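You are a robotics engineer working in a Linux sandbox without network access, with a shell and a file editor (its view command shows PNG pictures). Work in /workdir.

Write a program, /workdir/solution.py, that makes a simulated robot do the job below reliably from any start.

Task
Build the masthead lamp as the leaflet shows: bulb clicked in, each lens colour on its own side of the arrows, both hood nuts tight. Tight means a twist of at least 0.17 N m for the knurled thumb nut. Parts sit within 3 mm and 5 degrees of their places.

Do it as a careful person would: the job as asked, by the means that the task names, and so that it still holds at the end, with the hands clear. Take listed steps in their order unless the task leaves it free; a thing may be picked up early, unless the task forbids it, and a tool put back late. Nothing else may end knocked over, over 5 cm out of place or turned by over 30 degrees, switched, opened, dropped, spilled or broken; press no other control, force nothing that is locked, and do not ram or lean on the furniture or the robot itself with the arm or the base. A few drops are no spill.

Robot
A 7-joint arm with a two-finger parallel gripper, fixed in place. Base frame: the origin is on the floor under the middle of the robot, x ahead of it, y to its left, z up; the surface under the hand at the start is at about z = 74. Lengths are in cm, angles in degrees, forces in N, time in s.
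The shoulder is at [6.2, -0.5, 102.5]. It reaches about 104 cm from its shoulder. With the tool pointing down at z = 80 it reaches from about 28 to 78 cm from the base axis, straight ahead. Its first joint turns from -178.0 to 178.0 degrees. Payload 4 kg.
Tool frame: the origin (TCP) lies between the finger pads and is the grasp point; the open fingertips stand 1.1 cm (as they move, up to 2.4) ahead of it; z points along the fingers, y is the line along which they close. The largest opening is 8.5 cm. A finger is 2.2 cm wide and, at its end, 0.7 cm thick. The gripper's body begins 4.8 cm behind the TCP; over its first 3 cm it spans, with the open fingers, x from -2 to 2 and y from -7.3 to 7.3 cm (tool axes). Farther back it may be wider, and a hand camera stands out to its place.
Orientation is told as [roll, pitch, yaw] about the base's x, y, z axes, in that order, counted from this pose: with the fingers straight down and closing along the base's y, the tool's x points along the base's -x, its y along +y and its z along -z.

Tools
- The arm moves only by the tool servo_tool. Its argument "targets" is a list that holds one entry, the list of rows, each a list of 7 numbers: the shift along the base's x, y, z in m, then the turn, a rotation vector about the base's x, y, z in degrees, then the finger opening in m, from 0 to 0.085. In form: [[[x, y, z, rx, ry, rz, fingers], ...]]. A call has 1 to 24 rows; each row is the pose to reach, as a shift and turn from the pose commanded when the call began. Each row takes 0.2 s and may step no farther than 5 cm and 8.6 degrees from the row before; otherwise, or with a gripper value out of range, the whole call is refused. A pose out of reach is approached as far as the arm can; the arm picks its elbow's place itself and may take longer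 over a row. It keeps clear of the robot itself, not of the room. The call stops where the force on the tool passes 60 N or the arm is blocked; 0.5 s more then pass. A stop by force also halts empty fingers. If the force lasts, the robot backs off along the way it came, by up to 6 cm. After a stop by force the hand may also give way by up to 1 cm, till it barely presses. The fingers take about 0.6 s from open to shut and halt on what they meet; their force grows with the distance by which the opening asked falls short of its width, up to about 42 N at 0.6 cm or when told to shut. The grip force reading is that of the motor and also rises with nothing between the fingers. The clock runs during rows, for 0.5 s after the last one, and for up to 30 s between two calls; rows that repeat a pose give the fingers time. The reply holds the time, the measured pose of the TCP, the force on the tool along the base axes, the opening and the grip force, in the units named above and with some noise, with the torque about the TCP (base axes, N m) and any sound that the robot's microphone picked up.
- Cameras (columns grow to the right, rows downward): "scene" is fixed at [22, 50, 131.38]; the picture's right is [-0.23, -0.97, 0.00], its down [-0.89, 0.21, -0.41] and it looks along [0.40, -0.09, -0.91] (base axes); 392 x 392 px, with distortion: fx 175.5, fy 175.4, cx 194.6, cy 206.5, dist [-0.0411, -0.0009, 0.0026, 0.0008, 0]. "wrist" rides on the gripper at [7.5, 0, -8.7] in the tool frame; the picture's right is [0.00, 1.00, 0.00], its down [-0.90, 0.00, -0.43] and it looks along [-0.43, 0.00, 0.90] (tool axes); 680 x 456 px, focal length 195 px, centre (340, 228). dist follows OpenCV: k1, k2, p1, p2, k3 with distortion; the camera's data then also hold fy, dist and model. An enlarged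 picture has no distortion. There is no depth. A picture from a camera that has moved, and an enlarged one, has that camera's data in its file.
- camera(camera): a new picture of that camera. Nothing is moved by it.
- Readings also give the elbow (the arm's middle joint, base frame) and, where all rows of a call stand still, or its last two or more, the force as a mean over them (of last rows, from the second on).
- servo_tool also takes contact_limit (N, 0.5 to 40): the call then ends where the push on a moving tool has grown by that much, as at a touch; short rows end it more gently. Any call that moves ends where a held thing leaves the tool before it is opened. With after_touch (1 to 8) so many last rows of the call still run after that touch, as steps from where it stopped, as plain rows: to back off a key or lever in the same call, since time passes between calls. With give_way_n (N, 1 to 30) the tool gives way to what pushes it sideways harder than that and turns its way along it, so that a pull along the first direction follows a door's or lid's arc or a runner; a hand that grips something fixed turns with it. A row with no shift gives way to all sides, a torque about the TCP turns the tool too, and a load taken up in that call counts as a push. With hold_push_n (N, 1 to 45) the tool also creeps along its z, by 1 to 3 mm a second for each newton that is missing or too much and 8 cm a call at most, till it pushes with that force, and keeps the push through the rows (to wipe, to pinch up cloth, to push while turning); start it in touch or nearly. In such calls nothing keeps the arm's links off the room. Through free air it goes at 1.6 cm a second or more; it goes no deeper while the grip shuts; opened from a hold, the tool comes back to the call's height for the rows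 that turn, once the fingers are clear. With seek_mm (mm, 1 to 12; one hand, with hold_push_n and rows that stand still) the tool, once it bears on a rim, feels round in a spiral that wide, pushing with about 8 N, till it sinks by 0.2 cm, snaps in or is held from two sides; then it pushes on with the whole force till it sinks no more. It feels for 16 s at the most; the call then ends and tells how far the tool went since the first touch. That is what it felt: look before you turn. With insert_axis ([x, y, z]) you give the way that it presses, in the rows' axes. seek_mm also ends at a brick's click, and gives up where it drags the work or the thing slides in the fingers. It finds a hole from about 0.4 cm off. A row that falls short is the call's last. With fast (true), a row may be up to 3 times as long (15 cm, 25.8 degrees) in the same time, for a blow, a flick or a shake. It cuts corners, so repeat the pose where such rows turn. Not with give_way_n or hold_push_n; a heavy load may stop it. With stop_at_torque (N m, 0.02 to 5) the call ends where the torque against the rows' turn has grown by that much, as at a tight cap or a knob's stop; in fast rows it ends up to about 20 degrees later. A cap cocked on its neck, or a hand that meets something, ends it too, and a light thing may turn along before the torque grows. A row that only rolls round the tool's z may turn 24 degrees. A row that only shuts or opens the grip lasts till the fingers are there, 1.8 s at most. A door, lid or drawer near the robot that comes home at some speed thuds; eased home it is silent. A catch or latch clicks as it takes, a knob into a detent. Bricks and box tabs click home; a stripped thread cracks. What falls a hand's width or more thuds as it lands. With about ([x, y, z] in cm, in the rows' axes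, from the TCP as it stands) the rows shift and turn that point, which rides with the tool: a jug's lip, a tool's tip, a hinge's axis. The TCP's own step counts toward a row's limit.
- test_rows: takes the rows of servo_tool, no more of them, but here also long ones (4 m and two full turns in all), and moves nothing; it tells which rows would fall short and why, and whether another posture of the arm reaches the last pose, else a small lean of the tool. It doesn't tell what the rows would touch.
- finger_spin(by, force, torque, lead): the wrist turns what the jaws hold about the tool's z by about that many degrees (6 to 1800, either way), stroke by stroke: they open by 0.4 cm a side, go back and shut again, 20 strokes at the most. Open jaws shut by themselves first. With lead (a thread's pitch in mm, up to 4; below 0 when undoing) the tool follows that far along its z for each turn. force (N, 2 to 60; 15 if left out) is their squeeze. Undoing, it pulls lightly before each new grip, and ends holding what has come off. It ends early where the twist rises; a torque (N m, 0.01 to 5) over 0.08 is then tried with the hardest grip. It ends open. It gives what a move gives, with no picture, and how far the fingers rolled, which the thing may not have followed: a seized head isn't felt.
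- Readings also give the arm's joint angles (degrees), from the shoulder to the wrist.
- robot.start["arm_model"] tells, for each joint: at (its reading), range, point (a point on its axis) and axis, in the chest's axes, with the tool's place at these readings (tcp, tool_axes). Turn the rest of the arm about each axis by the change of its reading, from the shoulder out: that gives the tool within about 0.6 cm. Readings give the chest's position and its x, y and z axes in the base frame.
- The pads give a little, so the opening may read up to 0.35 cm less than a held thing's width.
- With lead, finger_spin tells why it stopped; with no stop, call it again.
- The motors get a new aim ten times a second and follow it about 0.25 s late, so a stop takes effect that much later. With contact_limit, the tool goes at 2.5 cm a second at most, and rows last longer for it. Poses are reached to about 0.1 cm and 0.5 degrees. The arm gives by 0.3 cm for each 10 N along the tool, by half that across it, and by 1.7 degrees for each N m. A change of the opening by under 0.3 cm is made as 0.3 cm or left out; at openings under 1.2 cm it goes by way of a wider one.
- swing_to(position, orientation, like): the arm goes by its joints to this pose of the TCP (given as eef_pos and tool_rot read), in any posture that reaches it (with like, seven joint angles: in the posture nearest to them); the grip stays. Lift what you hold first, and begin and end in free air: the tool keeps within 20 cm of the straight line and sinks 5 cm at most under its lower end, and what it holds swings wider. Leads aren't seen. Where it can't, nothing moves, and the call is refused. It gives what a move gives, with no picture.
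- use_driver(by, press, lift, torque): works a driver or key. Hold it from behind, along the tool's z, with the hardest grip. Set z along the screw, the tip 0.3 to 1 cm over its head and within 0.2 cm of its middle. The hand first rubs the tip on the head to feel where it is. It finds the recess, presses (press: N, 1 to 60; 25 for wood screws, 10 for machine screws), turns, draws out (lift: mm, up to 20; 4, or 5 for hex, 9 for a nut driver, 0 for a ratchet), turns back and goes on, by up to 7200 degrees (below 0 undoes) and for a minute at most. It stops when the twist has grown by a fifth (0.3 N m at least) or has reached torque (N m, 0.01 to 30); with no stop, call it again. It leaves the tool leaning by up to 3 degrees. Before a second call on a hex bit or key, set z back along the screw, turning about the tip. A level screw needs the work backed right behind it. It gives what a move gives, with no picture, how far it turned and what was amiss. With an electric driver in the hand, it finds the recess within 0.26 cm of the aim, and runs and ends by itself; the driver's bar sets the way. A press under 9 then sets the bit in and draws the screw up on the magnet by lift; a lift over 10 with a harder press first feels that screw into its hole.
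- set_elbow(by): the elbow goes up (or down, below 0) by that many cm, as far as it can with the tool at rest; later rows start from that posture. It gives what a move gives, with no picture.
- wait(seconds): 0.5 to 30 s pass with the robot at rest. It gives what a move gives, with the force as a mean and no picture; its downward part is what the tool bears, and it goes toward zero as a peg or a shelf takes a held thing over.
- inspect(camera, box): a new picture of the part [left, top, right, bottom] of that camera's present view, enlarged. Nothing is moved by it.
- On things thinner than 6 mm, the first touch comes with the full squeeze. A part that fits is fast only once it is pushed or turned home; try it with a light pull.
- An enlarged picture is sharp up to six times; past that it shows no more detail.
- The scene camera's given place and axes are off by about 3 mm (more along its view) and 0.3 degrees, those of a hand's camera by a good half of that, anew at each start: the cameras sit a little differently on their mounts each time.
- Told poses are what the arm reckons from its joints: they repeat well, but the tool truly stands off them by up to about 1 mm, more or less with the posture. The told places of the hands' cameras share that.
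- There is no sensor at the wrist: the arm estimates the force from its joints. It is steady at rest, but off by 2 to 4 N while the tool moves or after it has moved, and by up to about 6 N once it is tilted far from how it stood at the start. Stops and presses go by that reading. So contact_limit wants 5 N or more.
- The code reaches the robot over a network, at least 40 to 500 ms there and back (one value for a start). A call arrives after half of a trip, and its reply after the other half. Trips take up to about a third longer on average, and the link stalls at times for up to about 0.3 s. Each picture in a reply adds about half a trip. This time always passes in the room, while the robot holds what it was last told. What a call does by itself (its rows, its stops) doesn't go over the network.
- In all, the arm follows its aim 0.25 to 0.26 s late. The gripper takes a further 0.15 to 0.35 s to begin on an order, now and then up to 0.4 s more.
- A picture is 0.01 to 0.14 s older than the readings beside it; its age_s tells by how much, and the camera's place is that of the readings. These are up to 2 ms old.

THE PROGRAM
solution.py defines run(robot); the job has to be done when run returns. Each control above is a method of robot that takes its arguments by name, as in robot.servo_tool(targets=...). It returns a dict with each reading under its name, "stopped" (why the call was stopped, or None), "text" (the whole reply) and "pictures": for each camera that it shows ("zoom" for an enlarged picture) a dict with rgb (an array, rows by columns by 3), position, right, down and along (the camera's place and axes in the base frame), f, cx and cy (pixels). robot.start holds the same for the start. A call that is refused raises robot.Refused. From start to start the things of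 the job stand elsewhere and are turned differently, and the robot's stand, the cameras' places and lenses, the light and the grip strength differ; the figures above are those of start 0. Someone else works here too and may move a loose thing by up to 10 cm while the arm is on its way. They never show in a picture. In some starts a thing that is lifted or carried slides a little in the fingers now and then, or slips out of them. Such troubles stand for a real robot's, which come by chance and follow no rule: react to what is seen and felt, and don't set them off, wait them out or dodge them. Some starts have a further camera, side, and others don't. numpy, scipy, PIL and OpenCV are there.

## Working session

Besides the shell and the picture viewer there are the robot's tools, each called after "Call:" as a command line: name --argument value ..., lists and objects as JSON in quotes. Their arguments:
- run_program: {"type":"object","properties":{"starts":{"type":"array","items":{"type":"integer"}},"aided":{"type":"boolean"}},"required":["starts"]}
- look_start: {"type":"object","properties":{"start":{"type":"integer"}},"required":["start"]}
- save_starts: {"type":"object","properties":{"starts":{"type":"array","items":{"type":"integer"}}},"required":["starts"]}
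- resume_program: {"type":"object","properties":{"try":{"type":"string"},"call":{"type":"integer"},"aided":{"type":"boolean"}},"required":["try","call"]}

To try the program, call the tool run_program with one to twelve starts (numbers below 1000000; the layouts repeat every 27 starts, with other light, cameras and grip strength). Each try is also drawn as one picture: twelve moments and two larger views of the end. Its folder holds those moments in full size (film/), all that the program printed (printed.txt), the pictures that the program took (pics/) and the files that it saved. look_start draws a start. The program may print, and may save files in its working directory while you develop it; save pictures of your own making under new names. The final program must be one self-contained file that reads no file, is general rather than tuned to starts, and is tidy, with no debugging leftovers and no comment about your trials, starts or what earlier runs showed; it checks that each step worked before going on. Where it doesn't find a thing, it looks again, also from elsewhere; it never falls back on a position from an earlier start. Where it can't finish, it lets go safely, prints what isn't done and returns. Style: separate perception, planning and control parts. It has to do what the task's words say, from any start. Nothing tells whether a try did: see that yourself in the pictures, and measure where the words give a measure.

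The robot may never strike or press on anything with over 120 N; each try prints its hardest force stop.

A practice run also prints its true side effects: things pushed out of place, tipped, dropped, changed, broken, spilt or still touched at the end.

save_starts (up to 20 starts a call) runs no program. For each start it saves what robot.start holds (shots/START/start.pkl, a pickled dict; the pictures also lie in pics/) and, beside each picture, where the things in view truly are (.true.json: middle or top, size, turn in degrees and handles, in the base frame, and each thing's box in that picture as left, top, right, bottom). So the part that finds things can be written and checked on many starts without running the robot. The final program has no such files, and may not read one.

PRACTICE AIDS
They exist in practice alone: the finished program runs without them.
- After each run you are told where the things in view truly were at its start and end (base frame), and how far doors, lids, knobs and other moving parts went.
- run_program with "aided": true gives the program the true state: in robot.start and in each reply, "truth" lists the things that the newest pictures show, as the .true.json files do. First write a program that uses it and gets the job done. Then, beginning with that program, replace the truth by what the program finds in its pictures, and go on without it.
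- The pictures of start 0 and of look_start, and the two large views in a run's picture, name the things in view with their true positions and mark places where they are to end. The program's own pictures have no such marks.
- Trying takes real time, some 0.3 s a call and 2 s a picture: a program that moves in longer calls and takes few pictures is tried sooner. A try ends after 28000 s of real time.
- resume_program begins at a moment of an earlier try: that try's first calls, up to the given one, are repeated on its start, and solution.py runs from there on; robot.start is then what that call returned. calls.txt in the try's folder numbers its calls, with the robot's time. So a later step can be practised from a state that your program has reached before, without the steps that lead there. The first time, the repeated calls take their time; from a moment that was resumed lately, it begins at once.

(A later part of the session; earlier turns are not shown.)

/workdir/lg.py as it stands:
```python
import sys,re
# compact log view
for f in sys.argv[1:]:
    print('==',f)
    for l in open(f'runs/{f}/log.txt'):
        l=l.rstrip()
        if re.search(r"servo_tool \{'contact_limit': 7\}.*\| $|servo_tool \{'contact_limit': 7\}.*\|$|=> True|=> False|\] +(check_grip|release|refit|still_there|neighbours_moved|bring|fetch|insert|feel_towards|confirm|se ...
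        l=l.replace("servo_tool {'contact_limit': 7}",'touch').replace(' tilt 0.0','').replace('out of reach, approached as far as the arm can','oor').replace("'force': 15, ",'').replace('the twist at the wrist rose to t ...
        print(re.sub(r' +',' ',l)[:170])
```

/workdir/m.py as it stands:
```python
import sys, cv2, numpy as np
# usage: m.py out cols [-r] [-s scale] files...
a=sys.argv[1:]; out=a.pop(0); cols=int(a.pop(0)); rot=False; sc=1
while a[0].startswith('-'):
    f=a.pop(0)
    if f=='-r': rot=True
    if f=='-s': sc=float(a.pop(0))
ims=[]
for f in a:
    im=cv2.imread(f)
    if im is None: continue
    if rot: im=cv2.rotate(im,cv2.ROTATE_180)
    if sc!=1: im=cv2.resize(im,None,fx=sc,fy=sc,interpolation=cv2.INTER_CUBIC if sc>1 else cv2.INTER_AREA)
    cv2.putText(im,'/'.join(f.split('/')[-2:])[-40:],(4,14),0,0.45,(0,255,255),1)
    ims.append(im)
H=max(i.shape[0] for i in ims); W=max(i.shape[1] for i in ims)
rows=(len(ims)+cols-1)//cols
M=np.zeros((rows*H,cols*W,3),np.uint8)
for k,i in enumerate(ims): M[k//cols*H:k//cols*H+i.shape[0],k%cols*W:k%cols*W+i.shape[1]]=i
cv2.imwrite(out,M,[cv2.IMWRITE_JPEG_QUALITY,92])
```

```bash
cd /workdir && grep -n -A22 "click_bulb_in" runs/022_start3/log.txt | head -34 | cut -c1-170; grep -B22 "click_bulb_in" runs/022_start3/log.txt | head -23 | cut -c1-150; grep -h "heard" runs/02[12]*/log.txt | cut -c1-150
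```

```text
75:[59 145s] click_bulb_in
76-[62 150s]    > servo_tool {'contact_limit': 7} at [-0.02  0.01 11.86] F [0.6, -0.6, 2.8] w 0.0 | stopped in row 7: touch
77-[74 166s]  MISHAP the bulb did not click in
78-[74 166s] recover
79-[75 166s]    > wait {'seconds': 0.5} at [ 0.29 -0.08 12.67] F [-0.1, -0.6, -2.1] w 0.0 | 
80:[76 170s] click_bulb_in
81-[79 173s]    > servo_tool {'contact_limit': 7} at [-0.03 -0.02 11.87] F [1.1, -0.4, -0.2] w 0.0 | stopped in row 7: touch
82-[91 189s]  MISHAP the bulb did not click in
83-[91 189s] recover
84-[92 189s]    > wait {'seconds': 0.5} at [ 0.24 -0.06 12.69] F [0.1, -1.9, -0.2] w 0.0 | 
85:[93 193s] click_bulb_in
86-[96 196s]    > servo_tool {'contact_limit': 7} at [ 0.09  0.07 11.86] F [0.8, -1.3, 0.5] w 0.0 | stopped in row 7: touch
87-[108 212s]  MISHAP the bulb did not click in
88-[108 212s] recover
89-[109 212s]    > wait {'seconds': 0.5} at [ 0.24 -0.14 12.73] F [1.5, 0.1, -0.5] w 0.0 | 
90:[110 216s] click_bulb_in
91-[113 219s]    > servo_tool {'contact_limit': 7} at [-0.05 -0.02 11.86] F [-0.1, -3.1, 7.4] w 0.0 | 
92-[122 232s]  MISHAP the bulb did not click in
93-[122 232s] recover
94-[123 232s]    > wait {'seconds': 0.5} at [ 0.28 -0.09 12.79] F [1.5, -1.6, -1.4] w 0.0 | 
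95:[124 235s] click_bulb_in
96-[127 238s]    > servo_tool {'contact_limit': 7} at [-0.11  0.07 11.87] F [1.2, -1.6, 1.8] w 0.0 | stopped in row 7: touch
97-[139 255s]  MISHAP the bulb did not click in
98-[139 255s] recover
99-[140 255s]    > wait {'seconds': 0.5} at [ 0.31 -0.08 12.69] F [0.2, -1.8, 1.0] w 0.0 | 
100:[141 258s] click_bulb_in
101-[144 262s]    > servo_tool {'contact_limit': 7} at [-0.02  0.01 11.88] F [0.7, -2.9, 1.0] w 0.0 | stopped in row 7: touch
102-[156 278s]  MISHAP the bulb did not click in
103-[156 278s] recover
104-[157 278s]    > wait {'seconds': 0.5} at [ 0.25 -0.08 12.7 ] F [0.2, -0.7, 0.0] w 0.0 | 
105-[158 282s] withdraw
[46 117s]      > servo_tool {'contact_limit': 7} at [ 9.01 15.91  4.48] F [0.4, -0.9, 1.3] w 3.52 | 
[47 121s]    refine BULB 0.84/132 d(tool) [-0.  0.  0.] [0. 0. 0.]
[48 123s]  insert P([0.   0.   4.85] -60.0 tilt 0.0) (<<run_path>.Shape object at 0x7f97dcf91 [2] 0.45
[48 123s]   bring P([0.  0.  7.8] -60.0 tilt 0.0)
[50 130s]    check_grip
[51 130s]     search BULB 0.84/82 d(tool) [-0.09 -0.    0.14] [-0.56  0.83 -0.  ]
[51 130s]     => True
[53 133s]      > servo_tool {'contact_limit': 7} at [-0.    0.02 12.4 ] F [0.9, -1.6, 1.2] w 2.08 | 
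[53 136s]    => True
[53 136s]   refit LAMP P([0. 0. 0.] -0.0 tilt 0.0)
[54 136s]    refine LAMP 0.81/250 d(tool) [-0.   -0.01  0.  ] [-0.   -0.   -0.01]
[54 136s]   feel_towards P([ 0.01 -0.01  6.2 ] -60.0 tilt 0.0)
[55 136s]      > servo_tool {'contact_limit': 7} at [-0.04  0.03 10.92] F [0.0, -0.3, -0.1] w 2.08 | 
[55 139s]    => 0.06
[55 139s]   feel_towards P([ 0.01 -0.01  4.85] -60.0 tilt 0.0) 0.30
[56 139s]      > servo_tool {'contact_limit': 7} at [-0.03  0.03  9.39] F [-0.6, -1.9, 2.0] w 2.08 | 
[56 141s]    => -0.12
[56 141s]  release
[58 145s]  confirm bulb 0.90
[58 145s]   seen_near bulb P([0.   0.   4.85] -60.0 tilt 0.0)
[59 145s]    search BULB 0.85/131 d(tool) [ 0.14  0.01 -0.27] [ 0.24 -1.31  0.01]
[59 145s]    => P([-0.05 -0.08  5.12] -60.0 tilt 1.3)
[59 145s] click_bulb_in
[123 205s]    > servo_tool {} at [-0.06  0.02 11.7 ] F [-4.2, -3.5, 17.2] w 0.0 | heard: snap
[127 247s]    > servo_tool {} at [-0.13 -0.03 11.7 ] F [-9.5, -5.0, 31.5] w 0.0 | heard: snap
[87 167s]    > servo_tool {} at [-0.09  0.01 11.75] F [-3.3, 0.6, 26.1] w 0.0 | heard: snap
[88 162s]    > servo_tool {} at [-0.18 -0.03 11.66] F [-1.1, -3.7, 27.0] w 0.0 | heard: snap
[147 260s]    > servo_tool {} at [-0.08 -0.12 11.78] F [-3.5, -3.1, 22.3] w 0.0 | heard: snap
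[73 135s]    > servo_tool {} at [-0.14 -0.08 11.63] F [-2.7, -2.9, 23.5] w 0.0 | heard: snap
[123 220s]    > servo_tool {} at [-0.17 -0.08 11.84] F [-2.7, 0.1, 21.2] w 0.0 | heard: snap
```

```bash
cd /workdir && python3 lg.py 022_start6 | grep -B32 "MISHAP" | cut -c1-130;  python3 lg.py 022_start22 | grep -B16 "MISHAP" | cut -c1-130
```

```text
[36 80s] => -0.01
[38 85s] choose -> ['G(tilt 45 cost 0.0 op 3.5)', 'P([ 9. 16. 0.] -30.0)'] 0.1s
[41 92s] > set_elbow {'by': 15} at [ 2.99 22.24 9.83] F [-3.0, 1.7, -1.3] w 3.47 | oor: row 1
[42 95s] find bulb ('0.87/162', 'P([-0.84 19.79 1.08] 32.4 tilt 90.0)')
[43 95s] refine HOOD 0.00/0 d(tool) [0. 0. 0.] [0. 0. 0.]
[43 95s] refine SIDE_LENS 0.91/65 d(tool) [-0.04 -0.05 -0.04] [ 0.02 -0. -0.02]
[43 95s] take bulb G(tilt 45 cost 0.0 op 3.5)
[46 100s] refine BULB 0.82/160 d(tool) [-0.01 0.01 -0.01] [ 0.13 0. -0.13]
[50 109s] search BULB 0.87/115 d(tool) [ 0.01 0.04 -0.06] [-0.09 -0.48 -0.55]
[53 113s] refine RING 0.93/83 d(tool) [ 0.01 0.12 -0.01] [0. 0. 0.]
[54 114s] => -0.05
[55 116s] => 0.01
[57 120s] choose -> ['G(tilt 0 cost 0.0 op 3.4)', 'P([0. 0. 4.85] -60.0)'] 1.8s
[59 125s] find bulb ('0.86/137', 'P([ 9.02 16.07 0. ] -22.8)')
[60 125s] refine HOOD 0.83/191 d(tool) [-0.04 0.08 0. ] [ 0. -0. 0.09]
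[60 125s] take bulb G(tilt 0 cost 0.0 op 3.4)
[63 131s] refine BULB 0.78/132 d(tool) [ 0. -0.01 -0. ] [ 0. -0. 0.]
[67 137s] search BULB 0.79/77 d(tool) [ 0.33 -0.04 -0.52] [ 0.52 -8.26 0.16]
[70 142s] refine LAMP 0.75/214 d(tool) [-0.01 0. -0. ] [-0.01 -0. 0.04]
[71 144s] => -0.06
[72 144s] > touch at [ 0.24 -0.46 9.61] F [0.4, -0.8, -0.6] w 2.08 | stopped in row 5: touch
[72 146s] => 0.84
[75 149s] search BULB 0.80/74 d(tool) [ 0.06 -0.01 -0.09] [-0.34 -1.01 -0.49]
[78 154s] refine LAMP 0.75/211 d(tool) [0. 0.01 0. ] [ 0. 0. -0.]
[79 156s] => 0.01
[80 156s] > touch at [ 0.29 -0.49 9.64] F [-0.3, -1.2, 1.2] w 2.08 | stopped in row 4: touch
[80 157s] => 0.99
[83 160s] search BULB 0.81/76 d(tool) [ 0. -0. -0.01] [0.17 0.05 0.17]
[86 165s] refine LAMP 0.75/209 d(tool) [0.01 0.02 0. ] [-0.01 -0. 0.03]
[87 167s] => -0.09
[88 167s] > touch at [ 0.27 -0.48 9.64] F [2.0, -0.7, 1.6] w 2.08 | stopped in row 4: touch
[88 168s] => 0.99
[88 168s] MISHAP the bulb did not go into its place
[45 98s] refine BULB 0.87/160 d(tool) [-0.02 -0.01 -0.02] [-0.11 0. 0.11]
[50 110s] search BULB 0.85/111 d(tool) [ 0.02 -0.01 -0.1 ] [ 0.02 -0.4 0.19]
[53 114s] refine RING 0.91/83 d(tool) [-0.07 0.03 0.06] [0. 0. 0.]
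[54 116s] => -0.04
[55 116s] > touch at [ 9.71 14.8 5.44] F [0.6, 0.4, -0.7] w 2.09 | stopped in row 5: touch
[55 117s] => 0.82
[58 120s] search BULB 0.84/112 d(tool) [ 0.01 -0. -0.01] [-0.03 0.3 0.25]
[61 124s] refine RING 0.92/82 d(tool) [-0.04 0.03 0.04] [-0. -0. -0.]
[62 126s] => -0.00
[63 126s] > touch at [ 9.73 14.79 5.48] F [0.5, 1.4, -1.6] w 2.09 | stopped in row 5: touch
[63 128s] => 0.87
[66 131s] search BULB 0.82/112 d(tool) [-0. 0. 0.01] [-0.01 -0.06 -0.1 ]
[69 135s] refine RING 0.92/82 d(tool) [-0.05 -0.03 0.05] [0. 0. 0.]
[70 136s] => -0.05
[71 136s] > touch at [ 9.74 14.8 5.44] F [0.6, 0.0, 0.1] w 2.09 | stopped in row 5: touch
[71 138s] => 0.82
[71 138s] MISHAP the bulb did not go into its place
--
[209 362s] find hood ('0.82/187', 'P([ 7.83 31.21 0. ] -9.5)')
[209 362s] take hood G(tilt 0 cost 0.0 op 4.4)
[212 367s] refine HOOD 0.82/174 d(tool) [ 0.01 -0.02 0. ] [ 0. -0. -0.04]
[216 374s] search HOOD 0.82/151 d(tool) [-0.01 -0.07 0.06] [ 0.13 0.07 -0.02]
[219 377s] refine LAMP 0.78/89 d(tool) [ 0. -0.03 0. ] [-0. -0. 0.02]
[220 378s] => -0.03
[221 378s] > touch at [ 0.11 -0.17 13.82] F [-0.1, 0.1, -0.8] w 2.77 | stopped in row 9: touch
[221 381s] => 0.04
[224 383s] search HOOD 0.83/169 d(tool) [-0.05 0.07 -0.07] [0.12 0.08 0.05]
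[224 383s] => P([ 0.06 -0.05 9.97] -0.0 tilt 0.1)
[224 383s] start_nut nut 112.50
[224 383s] choose -> ['G(tilt 0 cost 0.0 op 3.9)', 'P([-2.22 5.37 11.05] -60.0)'] 1.1s
[226 388s] find nut ('0.83/115', 'P([14.09 -5.61 0. ] -0.0)')
[227 388s] refine NUT 0.71/116 d(tool) [-0.1 -0.01 0. ] [ 0. -0. 0.]
[227 388s] take nut G(tilt 0 cost 0.0 op 3.9)
[231 396s] refine NUT 0.12/114 d(tool) [-0.02 -0.02 0. ] [ 0. -0. -0.]
[231 396s] MISHAP the nut is not between the fingers
```

```bash
cd /workdir && python3 lg.py 022_start16 | grep -B5 -A14 "MISHAP" | cut -c1-150;  python3 lg.py 022_start26 | grep -B5 -A5 "MISHAP" | cut -c1-130; python3 lg.py 022_start22 | grep -A5 "not between" | cut -c1-130; ls runs/022_start6/*fingers.jpg | head -4;  ls runs/022_start22/*refit.jpg | head -2; python3 m.py v/a.jpg 2 $(ls runs/022_start6/*fingers.jpg | sed -n 3,4p) $(ls runs/022_start22/*fingers.jpg | sed -n 2p) $(ls runs/022_start22/*refit.jpg | head -1)
```

```text
[148 268s] fit_hood
[148 268s] choose -> ['G(tilt 0 cost 0.0 op 4.4)', 'P([0. 0. 9.9] 0.0)'] 0.1s
[150 272s] find hood ('0.83/191', 'P([13.11 32.15 0. ] -151.2)')
[150 272s] take hood G(tilt 0 cost 0.0 op 4.4)
[152 273s] > touch at [13.15 32.19 4.99] F [-0.2, 0.5, 0.2] w 4.41 | stopped in row 11: touch
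[152 276s] MISHAP the fingers met something on their way to the hood
[152 276s] recover
[154 279s] fit_hood
[154 279s] choose -> ['G(tilt 0 cost 0.0 op 4.4)', 'P([0. 0. 9.9] 0.0)'] 0.0s
[156 280s] find hood ('0.83/190', 'P([13.09 32.14 0. ] -151.1)')
[156 280s] take hood G(tilt 0 cost 0.0 op 4.4)
[159 284s] refine HOOD 0.82/180 d(tool) [0.02 0.03 0. ] [ 0. -0. 0.02]
[161 286s] > servo_tool {} at [13.19 32.09 9.41] F [-2.1, 1.1, -0.3] w 0.0 | stopped in row 7: the held thing left the tool; the commanded pose is now
[161 288s] MISHAP the part slipped out of the fingers
[161 288s] recover
[164 291s] fit_hood
[164 291s] seek hood
[164 291s] survey
[170 302s] find hood ('0.75/397', 'P([13.08 32.11 0. ] -150.3)')
[170 302s] find nut ('0.80/346', 'P([12.14 -0.61 0. ] 10.3)')
[170 302s] find nut ('0.67/221', 'P([ 3.15 -37.3 0. ] 8.2)')
[170 302s] choose -> ['G(tilt 0 cost 0.0 op 4.4)', 'P([0. 0. 9.9] 0.0)'] 0.0s
[173 313s] find hood ('0.83/191', 'P([13.14 32.12 0. ] -150.1)')
[173 313s] take hood G(tilt 0 cost 0.0 op 4.4)
[176 317s] refine HOOD 0.83/180 d(tool) [ 0.05 -0.01 0. ] [ 0. -0. -0.02]
[181 330s] search HOOD 0.82/162 d(tool) [ 0.05 -0.12 0.05] [ 0.06 -0.3 -0.04]
[184 333s] refine LAMP 0.82/101 d(tool) [-0.02 0.01 -0. ] [ 0. -0. -0.05]
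[185 334s] => 0.04
[150 255s] choose -> ['G(tilt 0 cost 0.0 op 3.9)', 'P([-2.22 5.37 11.05] -105.0)'] 1.0s
[153 263s] find nut ('0.83/114', 'P([ 1.67 -32.82 0. ] -0.0)')
[154 263s] refine NUT 0.78/114 d(tool) [ 0.07 0.04 -0. ] [ 0. -0. 0.]
[154 263s] take nut G(tilt 0 cost 0.0 op 3.9)
[157 268s] refine NUT 0.15/114 d(tool) [ 0. -0.04 -0. ] [ 0. -0. 0.]
[157 268s] MISHAP the nut is not between the fingers
[157 268s] recover
[159 271s] start_nut nut 112.50
[159 271s] choose -> ['G(tilt 0 cost 0.0 op 3.9)', 'P([-2.22 5.37 11.05] -105.0)'] 1.2s
[161 273s] find nut None
[161 273s] seek nut
[231 396s] MISHAP the nut is not between the fingers
[231 396s] recover
[233 400s] start_nut nut 112.50
[233 400s] choose -> ['G(tilt 0 cost 0.0 op 3.9)', 'P([-2.22 5.37 11.05] -60.0)'] 1.0s
[235 402s] find nut None
[235 402s] seek nut
runs/022_start6/o008_find_in_fingers.jpg
runs/022_start6/o013_find_in_fingers.jpg
runs/022_start6/o018_find_in_fingers.jpg
runs/022_start6/o020_find_in_fingers.jpg
runs/022_start22/o013_refit.jpg
runs/022_start22/o015_refit.jpg
```

View /workdir/v/a.jpg

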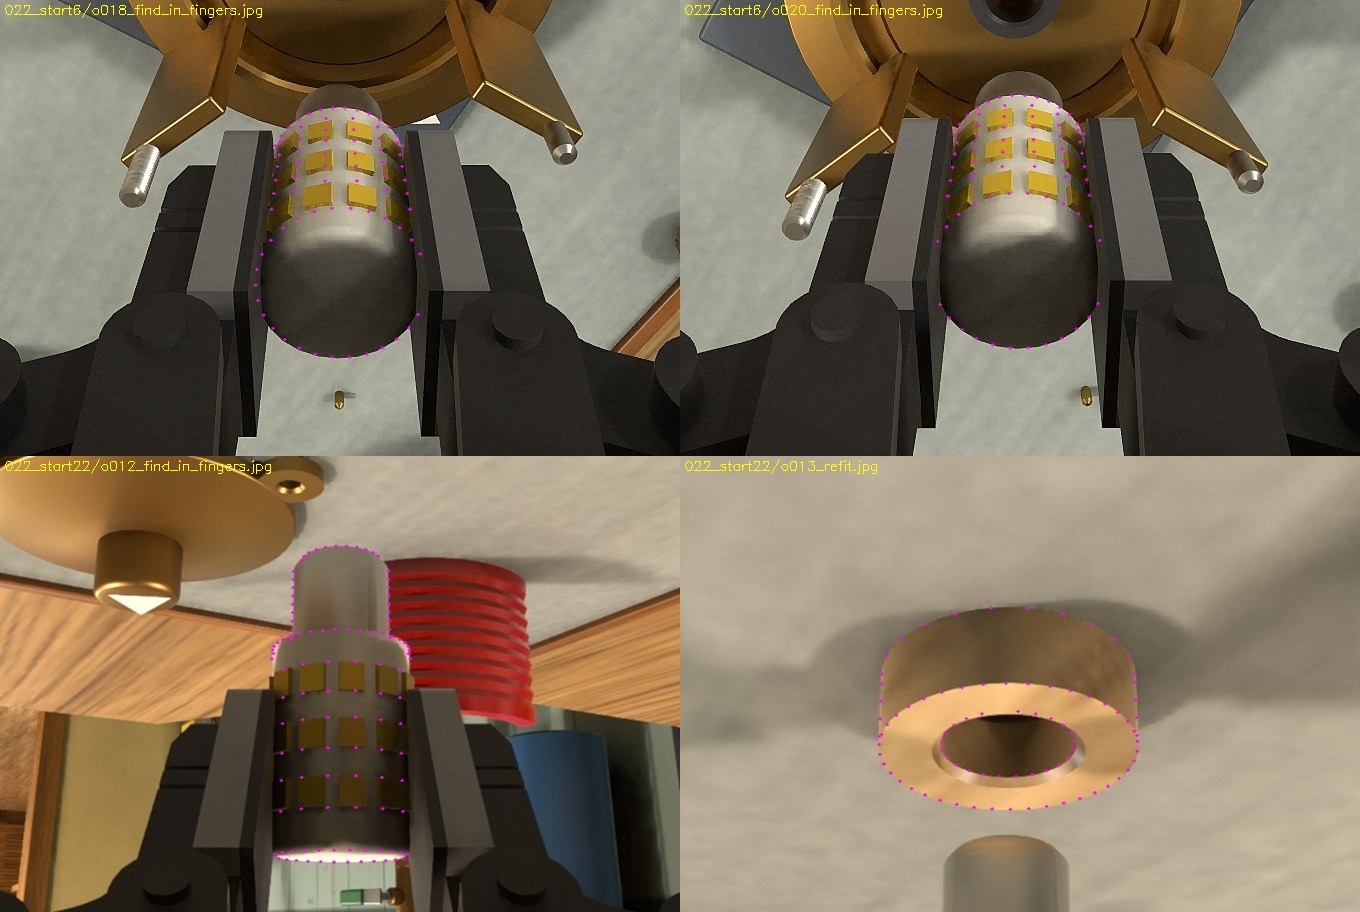

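```bash
cd /workdir && ls && wc -l src/* && cat src/00_head.py src/10_geometry.py src/20_models.py
```

```text
build.py
core.py
dev.py
exp
kin.py
lg.py
lib0.py
m.py
pics
resume.py
runs
shots
solution.py
src
src_v1
start0
sub.py
t1.py
t10.py
t11.py
t12.py
t2.py
t3.py
t4.py
t5.py
t6.py
t7.py
t8.py
t9.py
tt.py
v
    9 src/00_head.py
  174 src/10_geometry.py
  136 src/20_models.py
  301 src/30_perception.py
  201 src/40_planning.py
  130 src/50_control.py
  384 src/60_job.py
 1335 total
import collections
import functools
import itertools

import cv2
import numpy as np
from scipy.spatial import ConvexHull
from scipy.spatial.transform import Rotation

# ----------------------------------------------------------------------------
# Geometry
# ----------------------------------------------------------------------------

X, Y, Z = np.eye(3)
TOOL_DOWN = np.diag([-1.0, 1.0, -1.0])


def unit(v):
    v = np.asarray(v, float)
    return v / np.linalg.norm(v, axis=-1, keepdims=True)


def turn(axis, degrees):
    return Rotation.from_rotvec(unit(axis) * degrees, degrees=True).as_matrix()


def turn_vector(rot):
    return Rotation.from_matrix(rot).as_rotvec(degrees=True)


def heading(v):
    return float(np.degrees(np.arctan2(v[1], v[0])))


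def wrap(degrees):
    return (degrees + 180.0) % 360.0 - 180.0


def angle_between(a, b):
    return float(np.degrees(np.arccos(np.clip(unit(a) @ unit(b), -1, 1))))


def polar(radius, degrees, z=0.0):
    a = np.radians(degrees)
    return np.stack(np.broadcast_arrays(radius * np.cos(a), radius * np.sin(a), z), axis=-1)


class Pose:
    """A rigid motion: position p (cm) and rotation matrix R."""

    def __init__(self, p=(0.0, 0.0, 0.0), R=np.eye(3)):
        self.p = np.array(p, float)
        self.R = np.array(R, float)

    def __matmul__(self, other):
        return Pose(self.apply(other.p), self.R @ other.R)

    def apply(self, points):
        return np.asarray(points) @ self.R.T + self.p

    def local(self, points):
        return (np.asarray(points) - self.p) @ self.R

    def inverse(self):
        return Pose(-self.p @ self.R, self.R.T)

    def shifted(self, shift):
        return Pose(self.p + shift, self.R)

    def raised(self, height):
        return self.shifted(Z * height)

    def nudged(self, step, pivot=None):
        """Shifted by step[:3] and turned about the pivot by the rotation vector step[3:6]."""
        rot = Rotation.from_rotvec(step[3:6], degrees=True).as_matrix()
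        pivot = self.p if pivot is None else pivot
        return Pose(pivot + rot @ (self.p - pivot) + step[:3], rot @ self.R)


def box(low, high, pose=Pose()):
    return pose.apply(np.array(list(itertools.product(*zip(low, high))), float))


def drum(radius, z0, z1, at=(0, 0, 0), top_radius=None):
    angles = np.arange(0, 360, 20)
    return np.vstack([polar(radius, angles, z0), polar(top_radius or radius, angles, z1)]) + at


def wall(r0, r1, z0, z1, half_angle=180.0, at=(0, 0, 0)):
    """A curved wall as a list of convex pieces."""
    cuts = np.linspace(-half_angle, half_angle, int(half_angle / 12) + 2)
    inner = r0 / np.cos(np.radians(cuts[1] - cuts[0]) / 2)
    return [np.vstack([polar(r, cuts[i:i + 2], z) for r in (inner, r1) for z in (z0, z1)]) + at
            for i in range(len(cuts) - 1)]


def line(a, b, count):
    """An edge as rows of point and tangent."""
    a, b = np.asarray(a, float), np.asarray(b, float)
    points = a + (b - a) * ((np.arange(count) + 0.5) / count)[:, None]
    return np.hstack([points, np.tile(unit(b - a), (count, 1))])


def outline(corners, count):
    return np.vstack([line(a, b, count) for a, b in zip(corners, np.roll(corners, -1, axis=0))])


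def arc(radius, z, count, at=(0, 0, 0), half_angle=180.0):
    angles = half_angle * (2 * (np.arange(count) + 0.5) / count - 1)
    return np.hstack([polar(radius, angles, z) + at, polar(1.0, angles + 90)])


class Shape:
    """A rigid thing: convex pieces, sharp edges, and cylinders that show an outline."""

    def __init__(self, pieces, edges=(), cylinders=()):
        self.pieces = pieces
        self.corners = np.vstack(pieces)
        self.low, self.high = self.corners.min(axis=0), self.corners.max(axis=0)
        self.middle = (self.low + self.high) / 2
        self.radius = float(np.linalg.norm(self.corners - self.middle, axis=1).max())
        self.sharp = np.vstack(edges) if len(edges) else np.zeros((0, 6))
        self.cylinders = cylinders
        planes = [np.unique(ConvexHull(piece).equations.round(5), axis=0) for piece in pieces]
        self.first = np.cumsum([0] + [len(p) for p in planes[:-1]])
        self.planes = np.vstack(planes)

    def edges(self, eye):
        """All edges as seen from a point of the shape's frame, the hidden ones included."""
        rows = [self.sharp]
        for radius, z0, z1, at, count in self.cylinders:
            away = eye - at
            spread = np.degrees(np.arccos(radius / max(np.hypot(*away[:2]), radius)))
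            for side in (-1, 1):
                foot = polar(radius, heading(away) + side * spread) + at
                rows.append(line(foot + Z * z0, foot + Z * z1, count))
        return np.vstack(rows)

    def distance(self, points):
        """Distance of each point from the surface, below zero inside; a little short near corners."""
        heights = points @ self.planes[:, :3].T + self.planes[:, 3]
        return np.maximum.reduceat(heights, self.first, axis=1).min(axis=1)

    def hides(self, points, eye, grow=-0.03):
        """Whether the line from each point to the eye passes through the shape."""
        height = points @ self.planes[:, :3].T + self.planes[:, 3] - grow
        slope = (eye - points) @ self.planes[:, :3].T
        slope[np.abs(slope) < 1e-9] = 1e-9
        cross = -height / slope
        enter = np.maximum.reduceat(np.where(slope < 0, cross, 0.0), self.first, axis=1)
        leave = np.minimum.reduceat(np.where(slope > 0, cross, 1.0), self.first, axis=1)
        return (leave > np.maximum(enter, 0.0)).any(axis=1)

    def apart(self, first, second):
        """The farthest that any point lies from itself between two poses."""
        return float(np.linalg.norm(first.apply(self.corners) - second.apply(self.corners), axis=1).max())

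    def bounds(self, margin):
        return box(self.low - margin, self.high + margin)

    def skin(self):
        """Points all over the shape, about half a centimetre apart."""
        points = [self.corners]
        for piece in self.pieces:
            for a, b, c in piece[ConvexHull(piece).simplices]:
                n = int(max(np.linalg.norm(b - a), np.linalg.norm(c - a), np.linalg.norm(c - b)) / 0.5) + 1
                u, v = np.triu_indices(n + 1)
                points.append(a + np.outer(u / n, b - a) + np.outer(1 - v / n, c - a))
        points = np.vstack(points)
        return points[np.unique(np.round(points / 0.4), axis=0, return_index=True)[1]]


def gap(shape, pose, things, most=2.0):
    """The smallest distance from a shape to any of the things, which are pairs of shape and pose."""
    for other, where in things:
        points = (pose.inverse() @ where).apply(other.skin)
        points = points[((points > shape.low - abs(most)) & (points < shape.high + abs(most))).all(axis=1)]
        if len(points):
            most = min(most, float(shape.distance(points).min()))
            if most < -0.3:
                break
    return most
# ----------------------------------------------------------------------------
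# Models. The lamp's frame: x along the arrows, y to the left, z up from the board.
# ----------------------------------------------------------------------------

ORIGIN = np.zeros(3)
BOARD_LOW, BOARD_HIGH = np.array([-14.5, -40.0]), np.array([20.5, 40.0])
BOARD_THICKNESS = 1.2
RING_AT, RING_HEIGHT = np.array([9.0, 16.0, 0.0]), 1.0
PEGS_AT = ([11.0, -13.4, 0.0], [11.0, -19.0, 0.0])
GROOVE_FLOOR, GROOVE_LIP, SOCKET_TOP, POST_TOP, STUD_TOP = 3.87, 4.4, 5.8, 9.9, 11.9
POST_ANGLES, STUD_CIRCLE = (0.0, 112.5, -112.5), 5.81
LENS_INNER, LENS_OUTER, LENS_HEIGHT, LENS_SEAT = 3.95, 4.61, 5.96, 3.96
BULB_RADIUS, CAP_LENGTH, BULB_LENGTH, BULB_SEAT = 1.05, 1.5, 4.6, 4.85
HOOD_RADIUS, LUG_HEIGHT, KNOB_RADIUS, HOOD_HEIGHT = 5.18, 0.47, 1.4, 3.2
NUT_RADIUS, NUT_HEIGHT, THREAD_START, NUT_SEAT, PITCH = 1.24, 1.4, 11.05, 10.53, 0.1
PAD_HALF_WIDTH, PAD_LENGTH = 1.1, 3.75


def arrow(tip, tail, half_width, y, z, count):
    return outline(np.array([[tip, y, z], [tail, y + half_width, z], [tail, y - half_width, z]]), count)


def lamp_shape():
    pieces = [box([-7.5, -7.5, 0], [7.5, 7.5, 0.8]), drum(5.0, 0.8, 3.4), drum(6.6, 3.4, GROOVE_FLOOR),
              drum(3.78, GROOVE_FLOOR, GROOVE_LIP), drum(1.2, GROOVE_LIP, SOCKET_TOP),
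              *wall(4.72, 5.02, GROOVE_FLOOR, GROOVE_LIP)]
    edges = [arrow(7.09, 4.8, 1.37, side * 5.03, 0.97, 8) for side in (1, -1)]
    edges += [outline(polar(7.51 * 2 ** 0.5, np.arange(45, 360, 90), z), 12) for z in (0.0, 0.8)]
    edges += [arc(6.6, GROOVE_FLOOR, 60), arc(6.6, 3.4, 40), arc(3.77, GROOVE_LIP, 24), arc(4.72, GROOVE_LIP, 24),
              arc(1.2, SOCKET_TOP, 24), arc(1.2, GROOVE_LIP, 16)]
    cylinders = [(1.2, GROOVE_LIP, SOCKET_TOP, ORIGIN, 4)]
    for angle, top in zip(POST_ANGLES, (11.1, STUD_TOP, STUD_TOP)):
        post = box([3.63, -0.29, GROOVE_FLOOR], [6.49, 0.29, POST_TOP], Pose(R=turn(Z, angle)))
        stud = polar(STUD_CIRCLE, angle)
        pieces += [post, drum(0.29, POST_TOP, top, stud)]
        edges += [line(post[i], post[i + 1], 8) for i in (0, 2, 4, 6)] + [outline(post[[1, 3, 7, 5]], 3)]
        cylinders.append((0.29, POST_TOP, top - 0.2, stud, 6))
    return Shape(pieces, edges, cylinders)


def ring_shape():
    edges = [arc(1.6, RING_HEIGHT, 40), arc(1.6, 0, 24), arc(0.83, RING_HEIGHT - 0.1, 24)]
    return Shape(wall(0.83, 1.6, 0, RING_HEIGHT - 0.05), edges, [(1.6, 0, RING_HEIGHT, ORIGIN, 4)])


def fittings_shape():
    """The board's rim and pegs."""
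    (x0, y0), (x1, y1) = BOARD_LOW, BOARD_HIGH
    strips = [(x0, y0, x1, y0 + 0.7), (x0, y1 - 0.7, x1, y1), (x0, y0, x0 + 0.7, y1), (x1 - 0.7, y0, x1, y1)]
    return Shape([box([a, b, -BOARD_THICKNESS], [c, d, 0.4]) for a, b, c, d in strips]
                 + [drum(0.25, 0, 0.75, at) for at in PEGS_AT])


def lens_shape(half_angle):
    edges = [arc(r, z, count, half_angle=half_angle)
             for r in (LENS_INNER, LENS_OUTER) for z, count in ((0, 16), (LENS_HEIGHT, 24))]
    for end in (half_angle, -half_angle):
        edges.append(line(polar(LENS_INNER, end), polar(LENS_INNER, end, LENS_HEIGHT), 12))
        edges += [line(polar(LENS_INNER, end, z), polar(LENS_OUTER, end, z), 4) for z in (0, LENS_HEIGHT)]
        edges += [line(polar(LENS_OUTER, end, z), polar(LENS_OUTER, end, z + 0.7), 2) for z in (0, LENS_HEIGHT - 0.7)]
    return Shape(wall(LENS_INNER, LENS_OUTER, 0, LENS_HEIGHT, half_angle), edges)


def hood_shape():
    pieces = [drum(HOOD_RADIUS, 0, LUG_HEIGHT), drum(HOOD_RADIUS, LUG_HEIGHT, 1.3, top_radius=KNOB_RADIUS),
              drum(KNOB_RADIUS, 1.3, HOOD_HEIGHT - 0.1)]
    edges = [arc(HOOD_RADIUS, LUG_HEIGHT, 48), arc(HOOD_RADIUS, 0, 36), arc(KNOB_RADIUS, 1.3, 12),
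             arrow(1.04, -0.72, 1.06, 0, HOOD_HEIGHT + 0.05, 7)]
    for angle in POST_ANGLES:
        at = polar(STUD_CIRCLE, angle)
        pieces.append(drum(1.06, 0, LUG_HEIGHT, at))
        edges += [arc(1.06, LUG_HEIGHT, 20, at), arc(1.06, 0, 12, at), arc(0.43, LUG_HEIGHT, 10, at)]
    return Shape(pieces, edges, [(KNOB_RADIUS, 1.3, HOOD_HEIGHT - 0.4, ORIGIN, 4)])


def bulb_shape():
    pieces = [drum(BULB_RADIUS, CAP_LENGTH, BULB_LENGTH - 0.25), drum(0.75, 0.1, CAP_LENGTH),
              drum(0.95, BULB_LENGTH - 0.25, BULB_LENGTH - 0.05), drum(0.62, 0, 0.1)]
    edges = [arc(BULB_RADIUS, CAP_LENGTH, 36), arc(0.755, CAP_LENGTH, 16), arc(0.63, 0, 24), arc(1.0, BULB_LENGTH - 0.05, 30)]
    edges += [arc(1.09, row + side * 0.21, 18) for row in (2.2, 3.0, 3.8) for side in (-1, 1)]
    return Shape(pieces, edges, [(1.06, CAP_LENGTH, BULB_LENGTH - 0.3, ORIGIN, 10), (0.755, 0.1, CAP_LENGTH, ORIGIN, 10)])


def nut_shape():
    edges = [arc(NUT_RADIUS - 0.01, NUT_HEIGHT, 60), arc(NUT_RADIUS - 0.01, 0.4, 40), arc(0.32, NUT_HEIGHT, 24),
             arc(0.6, 0, 24), arc(0.32, 0, 24)]
    return Shape([drum(1.2, 0.4, NUT_HEIGHT), drum(0.6, 0, 0.4)], edges, [(NUT_RADIUS, 0.4, NUT_HEIGHT, ORIGIN, 4)])


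def fingertip(opening):
    """How far the fingertips stand ahead of the tool centre point."""
    return np.sqrt(5.75 ** 2 - (opening / 2 - 0.57) ** 2) - 3.3


@functools.lru_cache(None)
def pads_shape(opening):
    tip, w = fingertip(opening), PAD_HALF_WIDTH
    profile = [(w, tip - PAD_LENGTH), (w, tip - 0.25), (w - 0.4, tip), (0.4 - w, tip), (-w, tip - 0.25), (-w, tip - PAD_LENGTH)]
    pieces, edges = [], []
    for side in (1, -1):
        face, back = (np.array([[x, side * (opening / 2 + d), z] for x, z in profile]) for d in (0.0, 0.68))
        pieces.append(np.vstack([face, back]))
        edges += [line(back[0], back[1], 10), line(face[1], back[1], 8), line(face[2], face[3], 6),
                  line(face[4], face[5], 12), line(face[0], back[0], 6)]
    return Shape(pieces, edges)


@functools.lru_cache(None)
def hand_shape(opening):
    """The gripper with its camera and the wrist, in the tool's frame."""
    tip, half, w = fingertip(opening), opening / 2, PAD_HALF_WIDTH
    finger = [box([-w, half, tip - PAD_LENGTH], [w, half + 0.7, tip]),
              box([-0.8, half + 0.7, tip - 4.5], [0.8, half + 1.45, tip - 0.6]),
              np.vstack([box([-1.45, half + 0.05, tip - 4.8], [1.45, half + 1.6, tip - PAD_LENGTH]),
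                         box([-2.0, 0.6, -8.4], [2.0, 2.4, -6.0])]),
              np.vstack([box([-1.3, half + 1.4, tip - 5.4], [1.3, half + 3.4, tip - 4.2]),
                         box([-1.3, 3.0, -9.6], [1.3, 7.0 + 0.05 * opening, -6.8])])]
    body = [box([-2.0, -4.2, -10], [2.0, 4.2, -7.5]), box([-2.0, -2.0, -8], [2.0, 2.0, -4.8]),
            drum(4.0, -15, -10), drum(4.8, -36, -15), box([-5.6, -1.9, -12.2], [-3, 1.9, -8.3]),
            box([3.5, -4.6, -17.2], [8.2, 4.6, -13.5])]
    camera = np.array([[x, y, z] for x, z in ((6.4, -9.4), (8.9, -8.3), (10, -10.6), (3.8, -12.8)) for y in (-2.2, 2.2)])
    return Shape(finger + [piece * [1, -1, 1] for piece in finger] + body + [camera])


@functools.lru_cache(None)
def sight_blocker(opening):
    """What the hand camera can see of the gripper."""
    return Shape(hand_shape(opening).pieces[:10])


LAMP, RING, FITTINGS = lamp_shape(), ring_shape(), fittings_shape()
BULB, HOOD, NUT = bulb_shape(), hood_shape(), nut_shape()
SIDE_LENS, STERN_LENS = lens_shape(51.2), lens_shape(62.7)
LEAFLET_ROOM = Shape([np.array([[x, y, z] for x, z in ((-14, -1), (-27.5, 26.5), (-45, 26.5), (-45, -1)) for y in (-35, 35)])])
```

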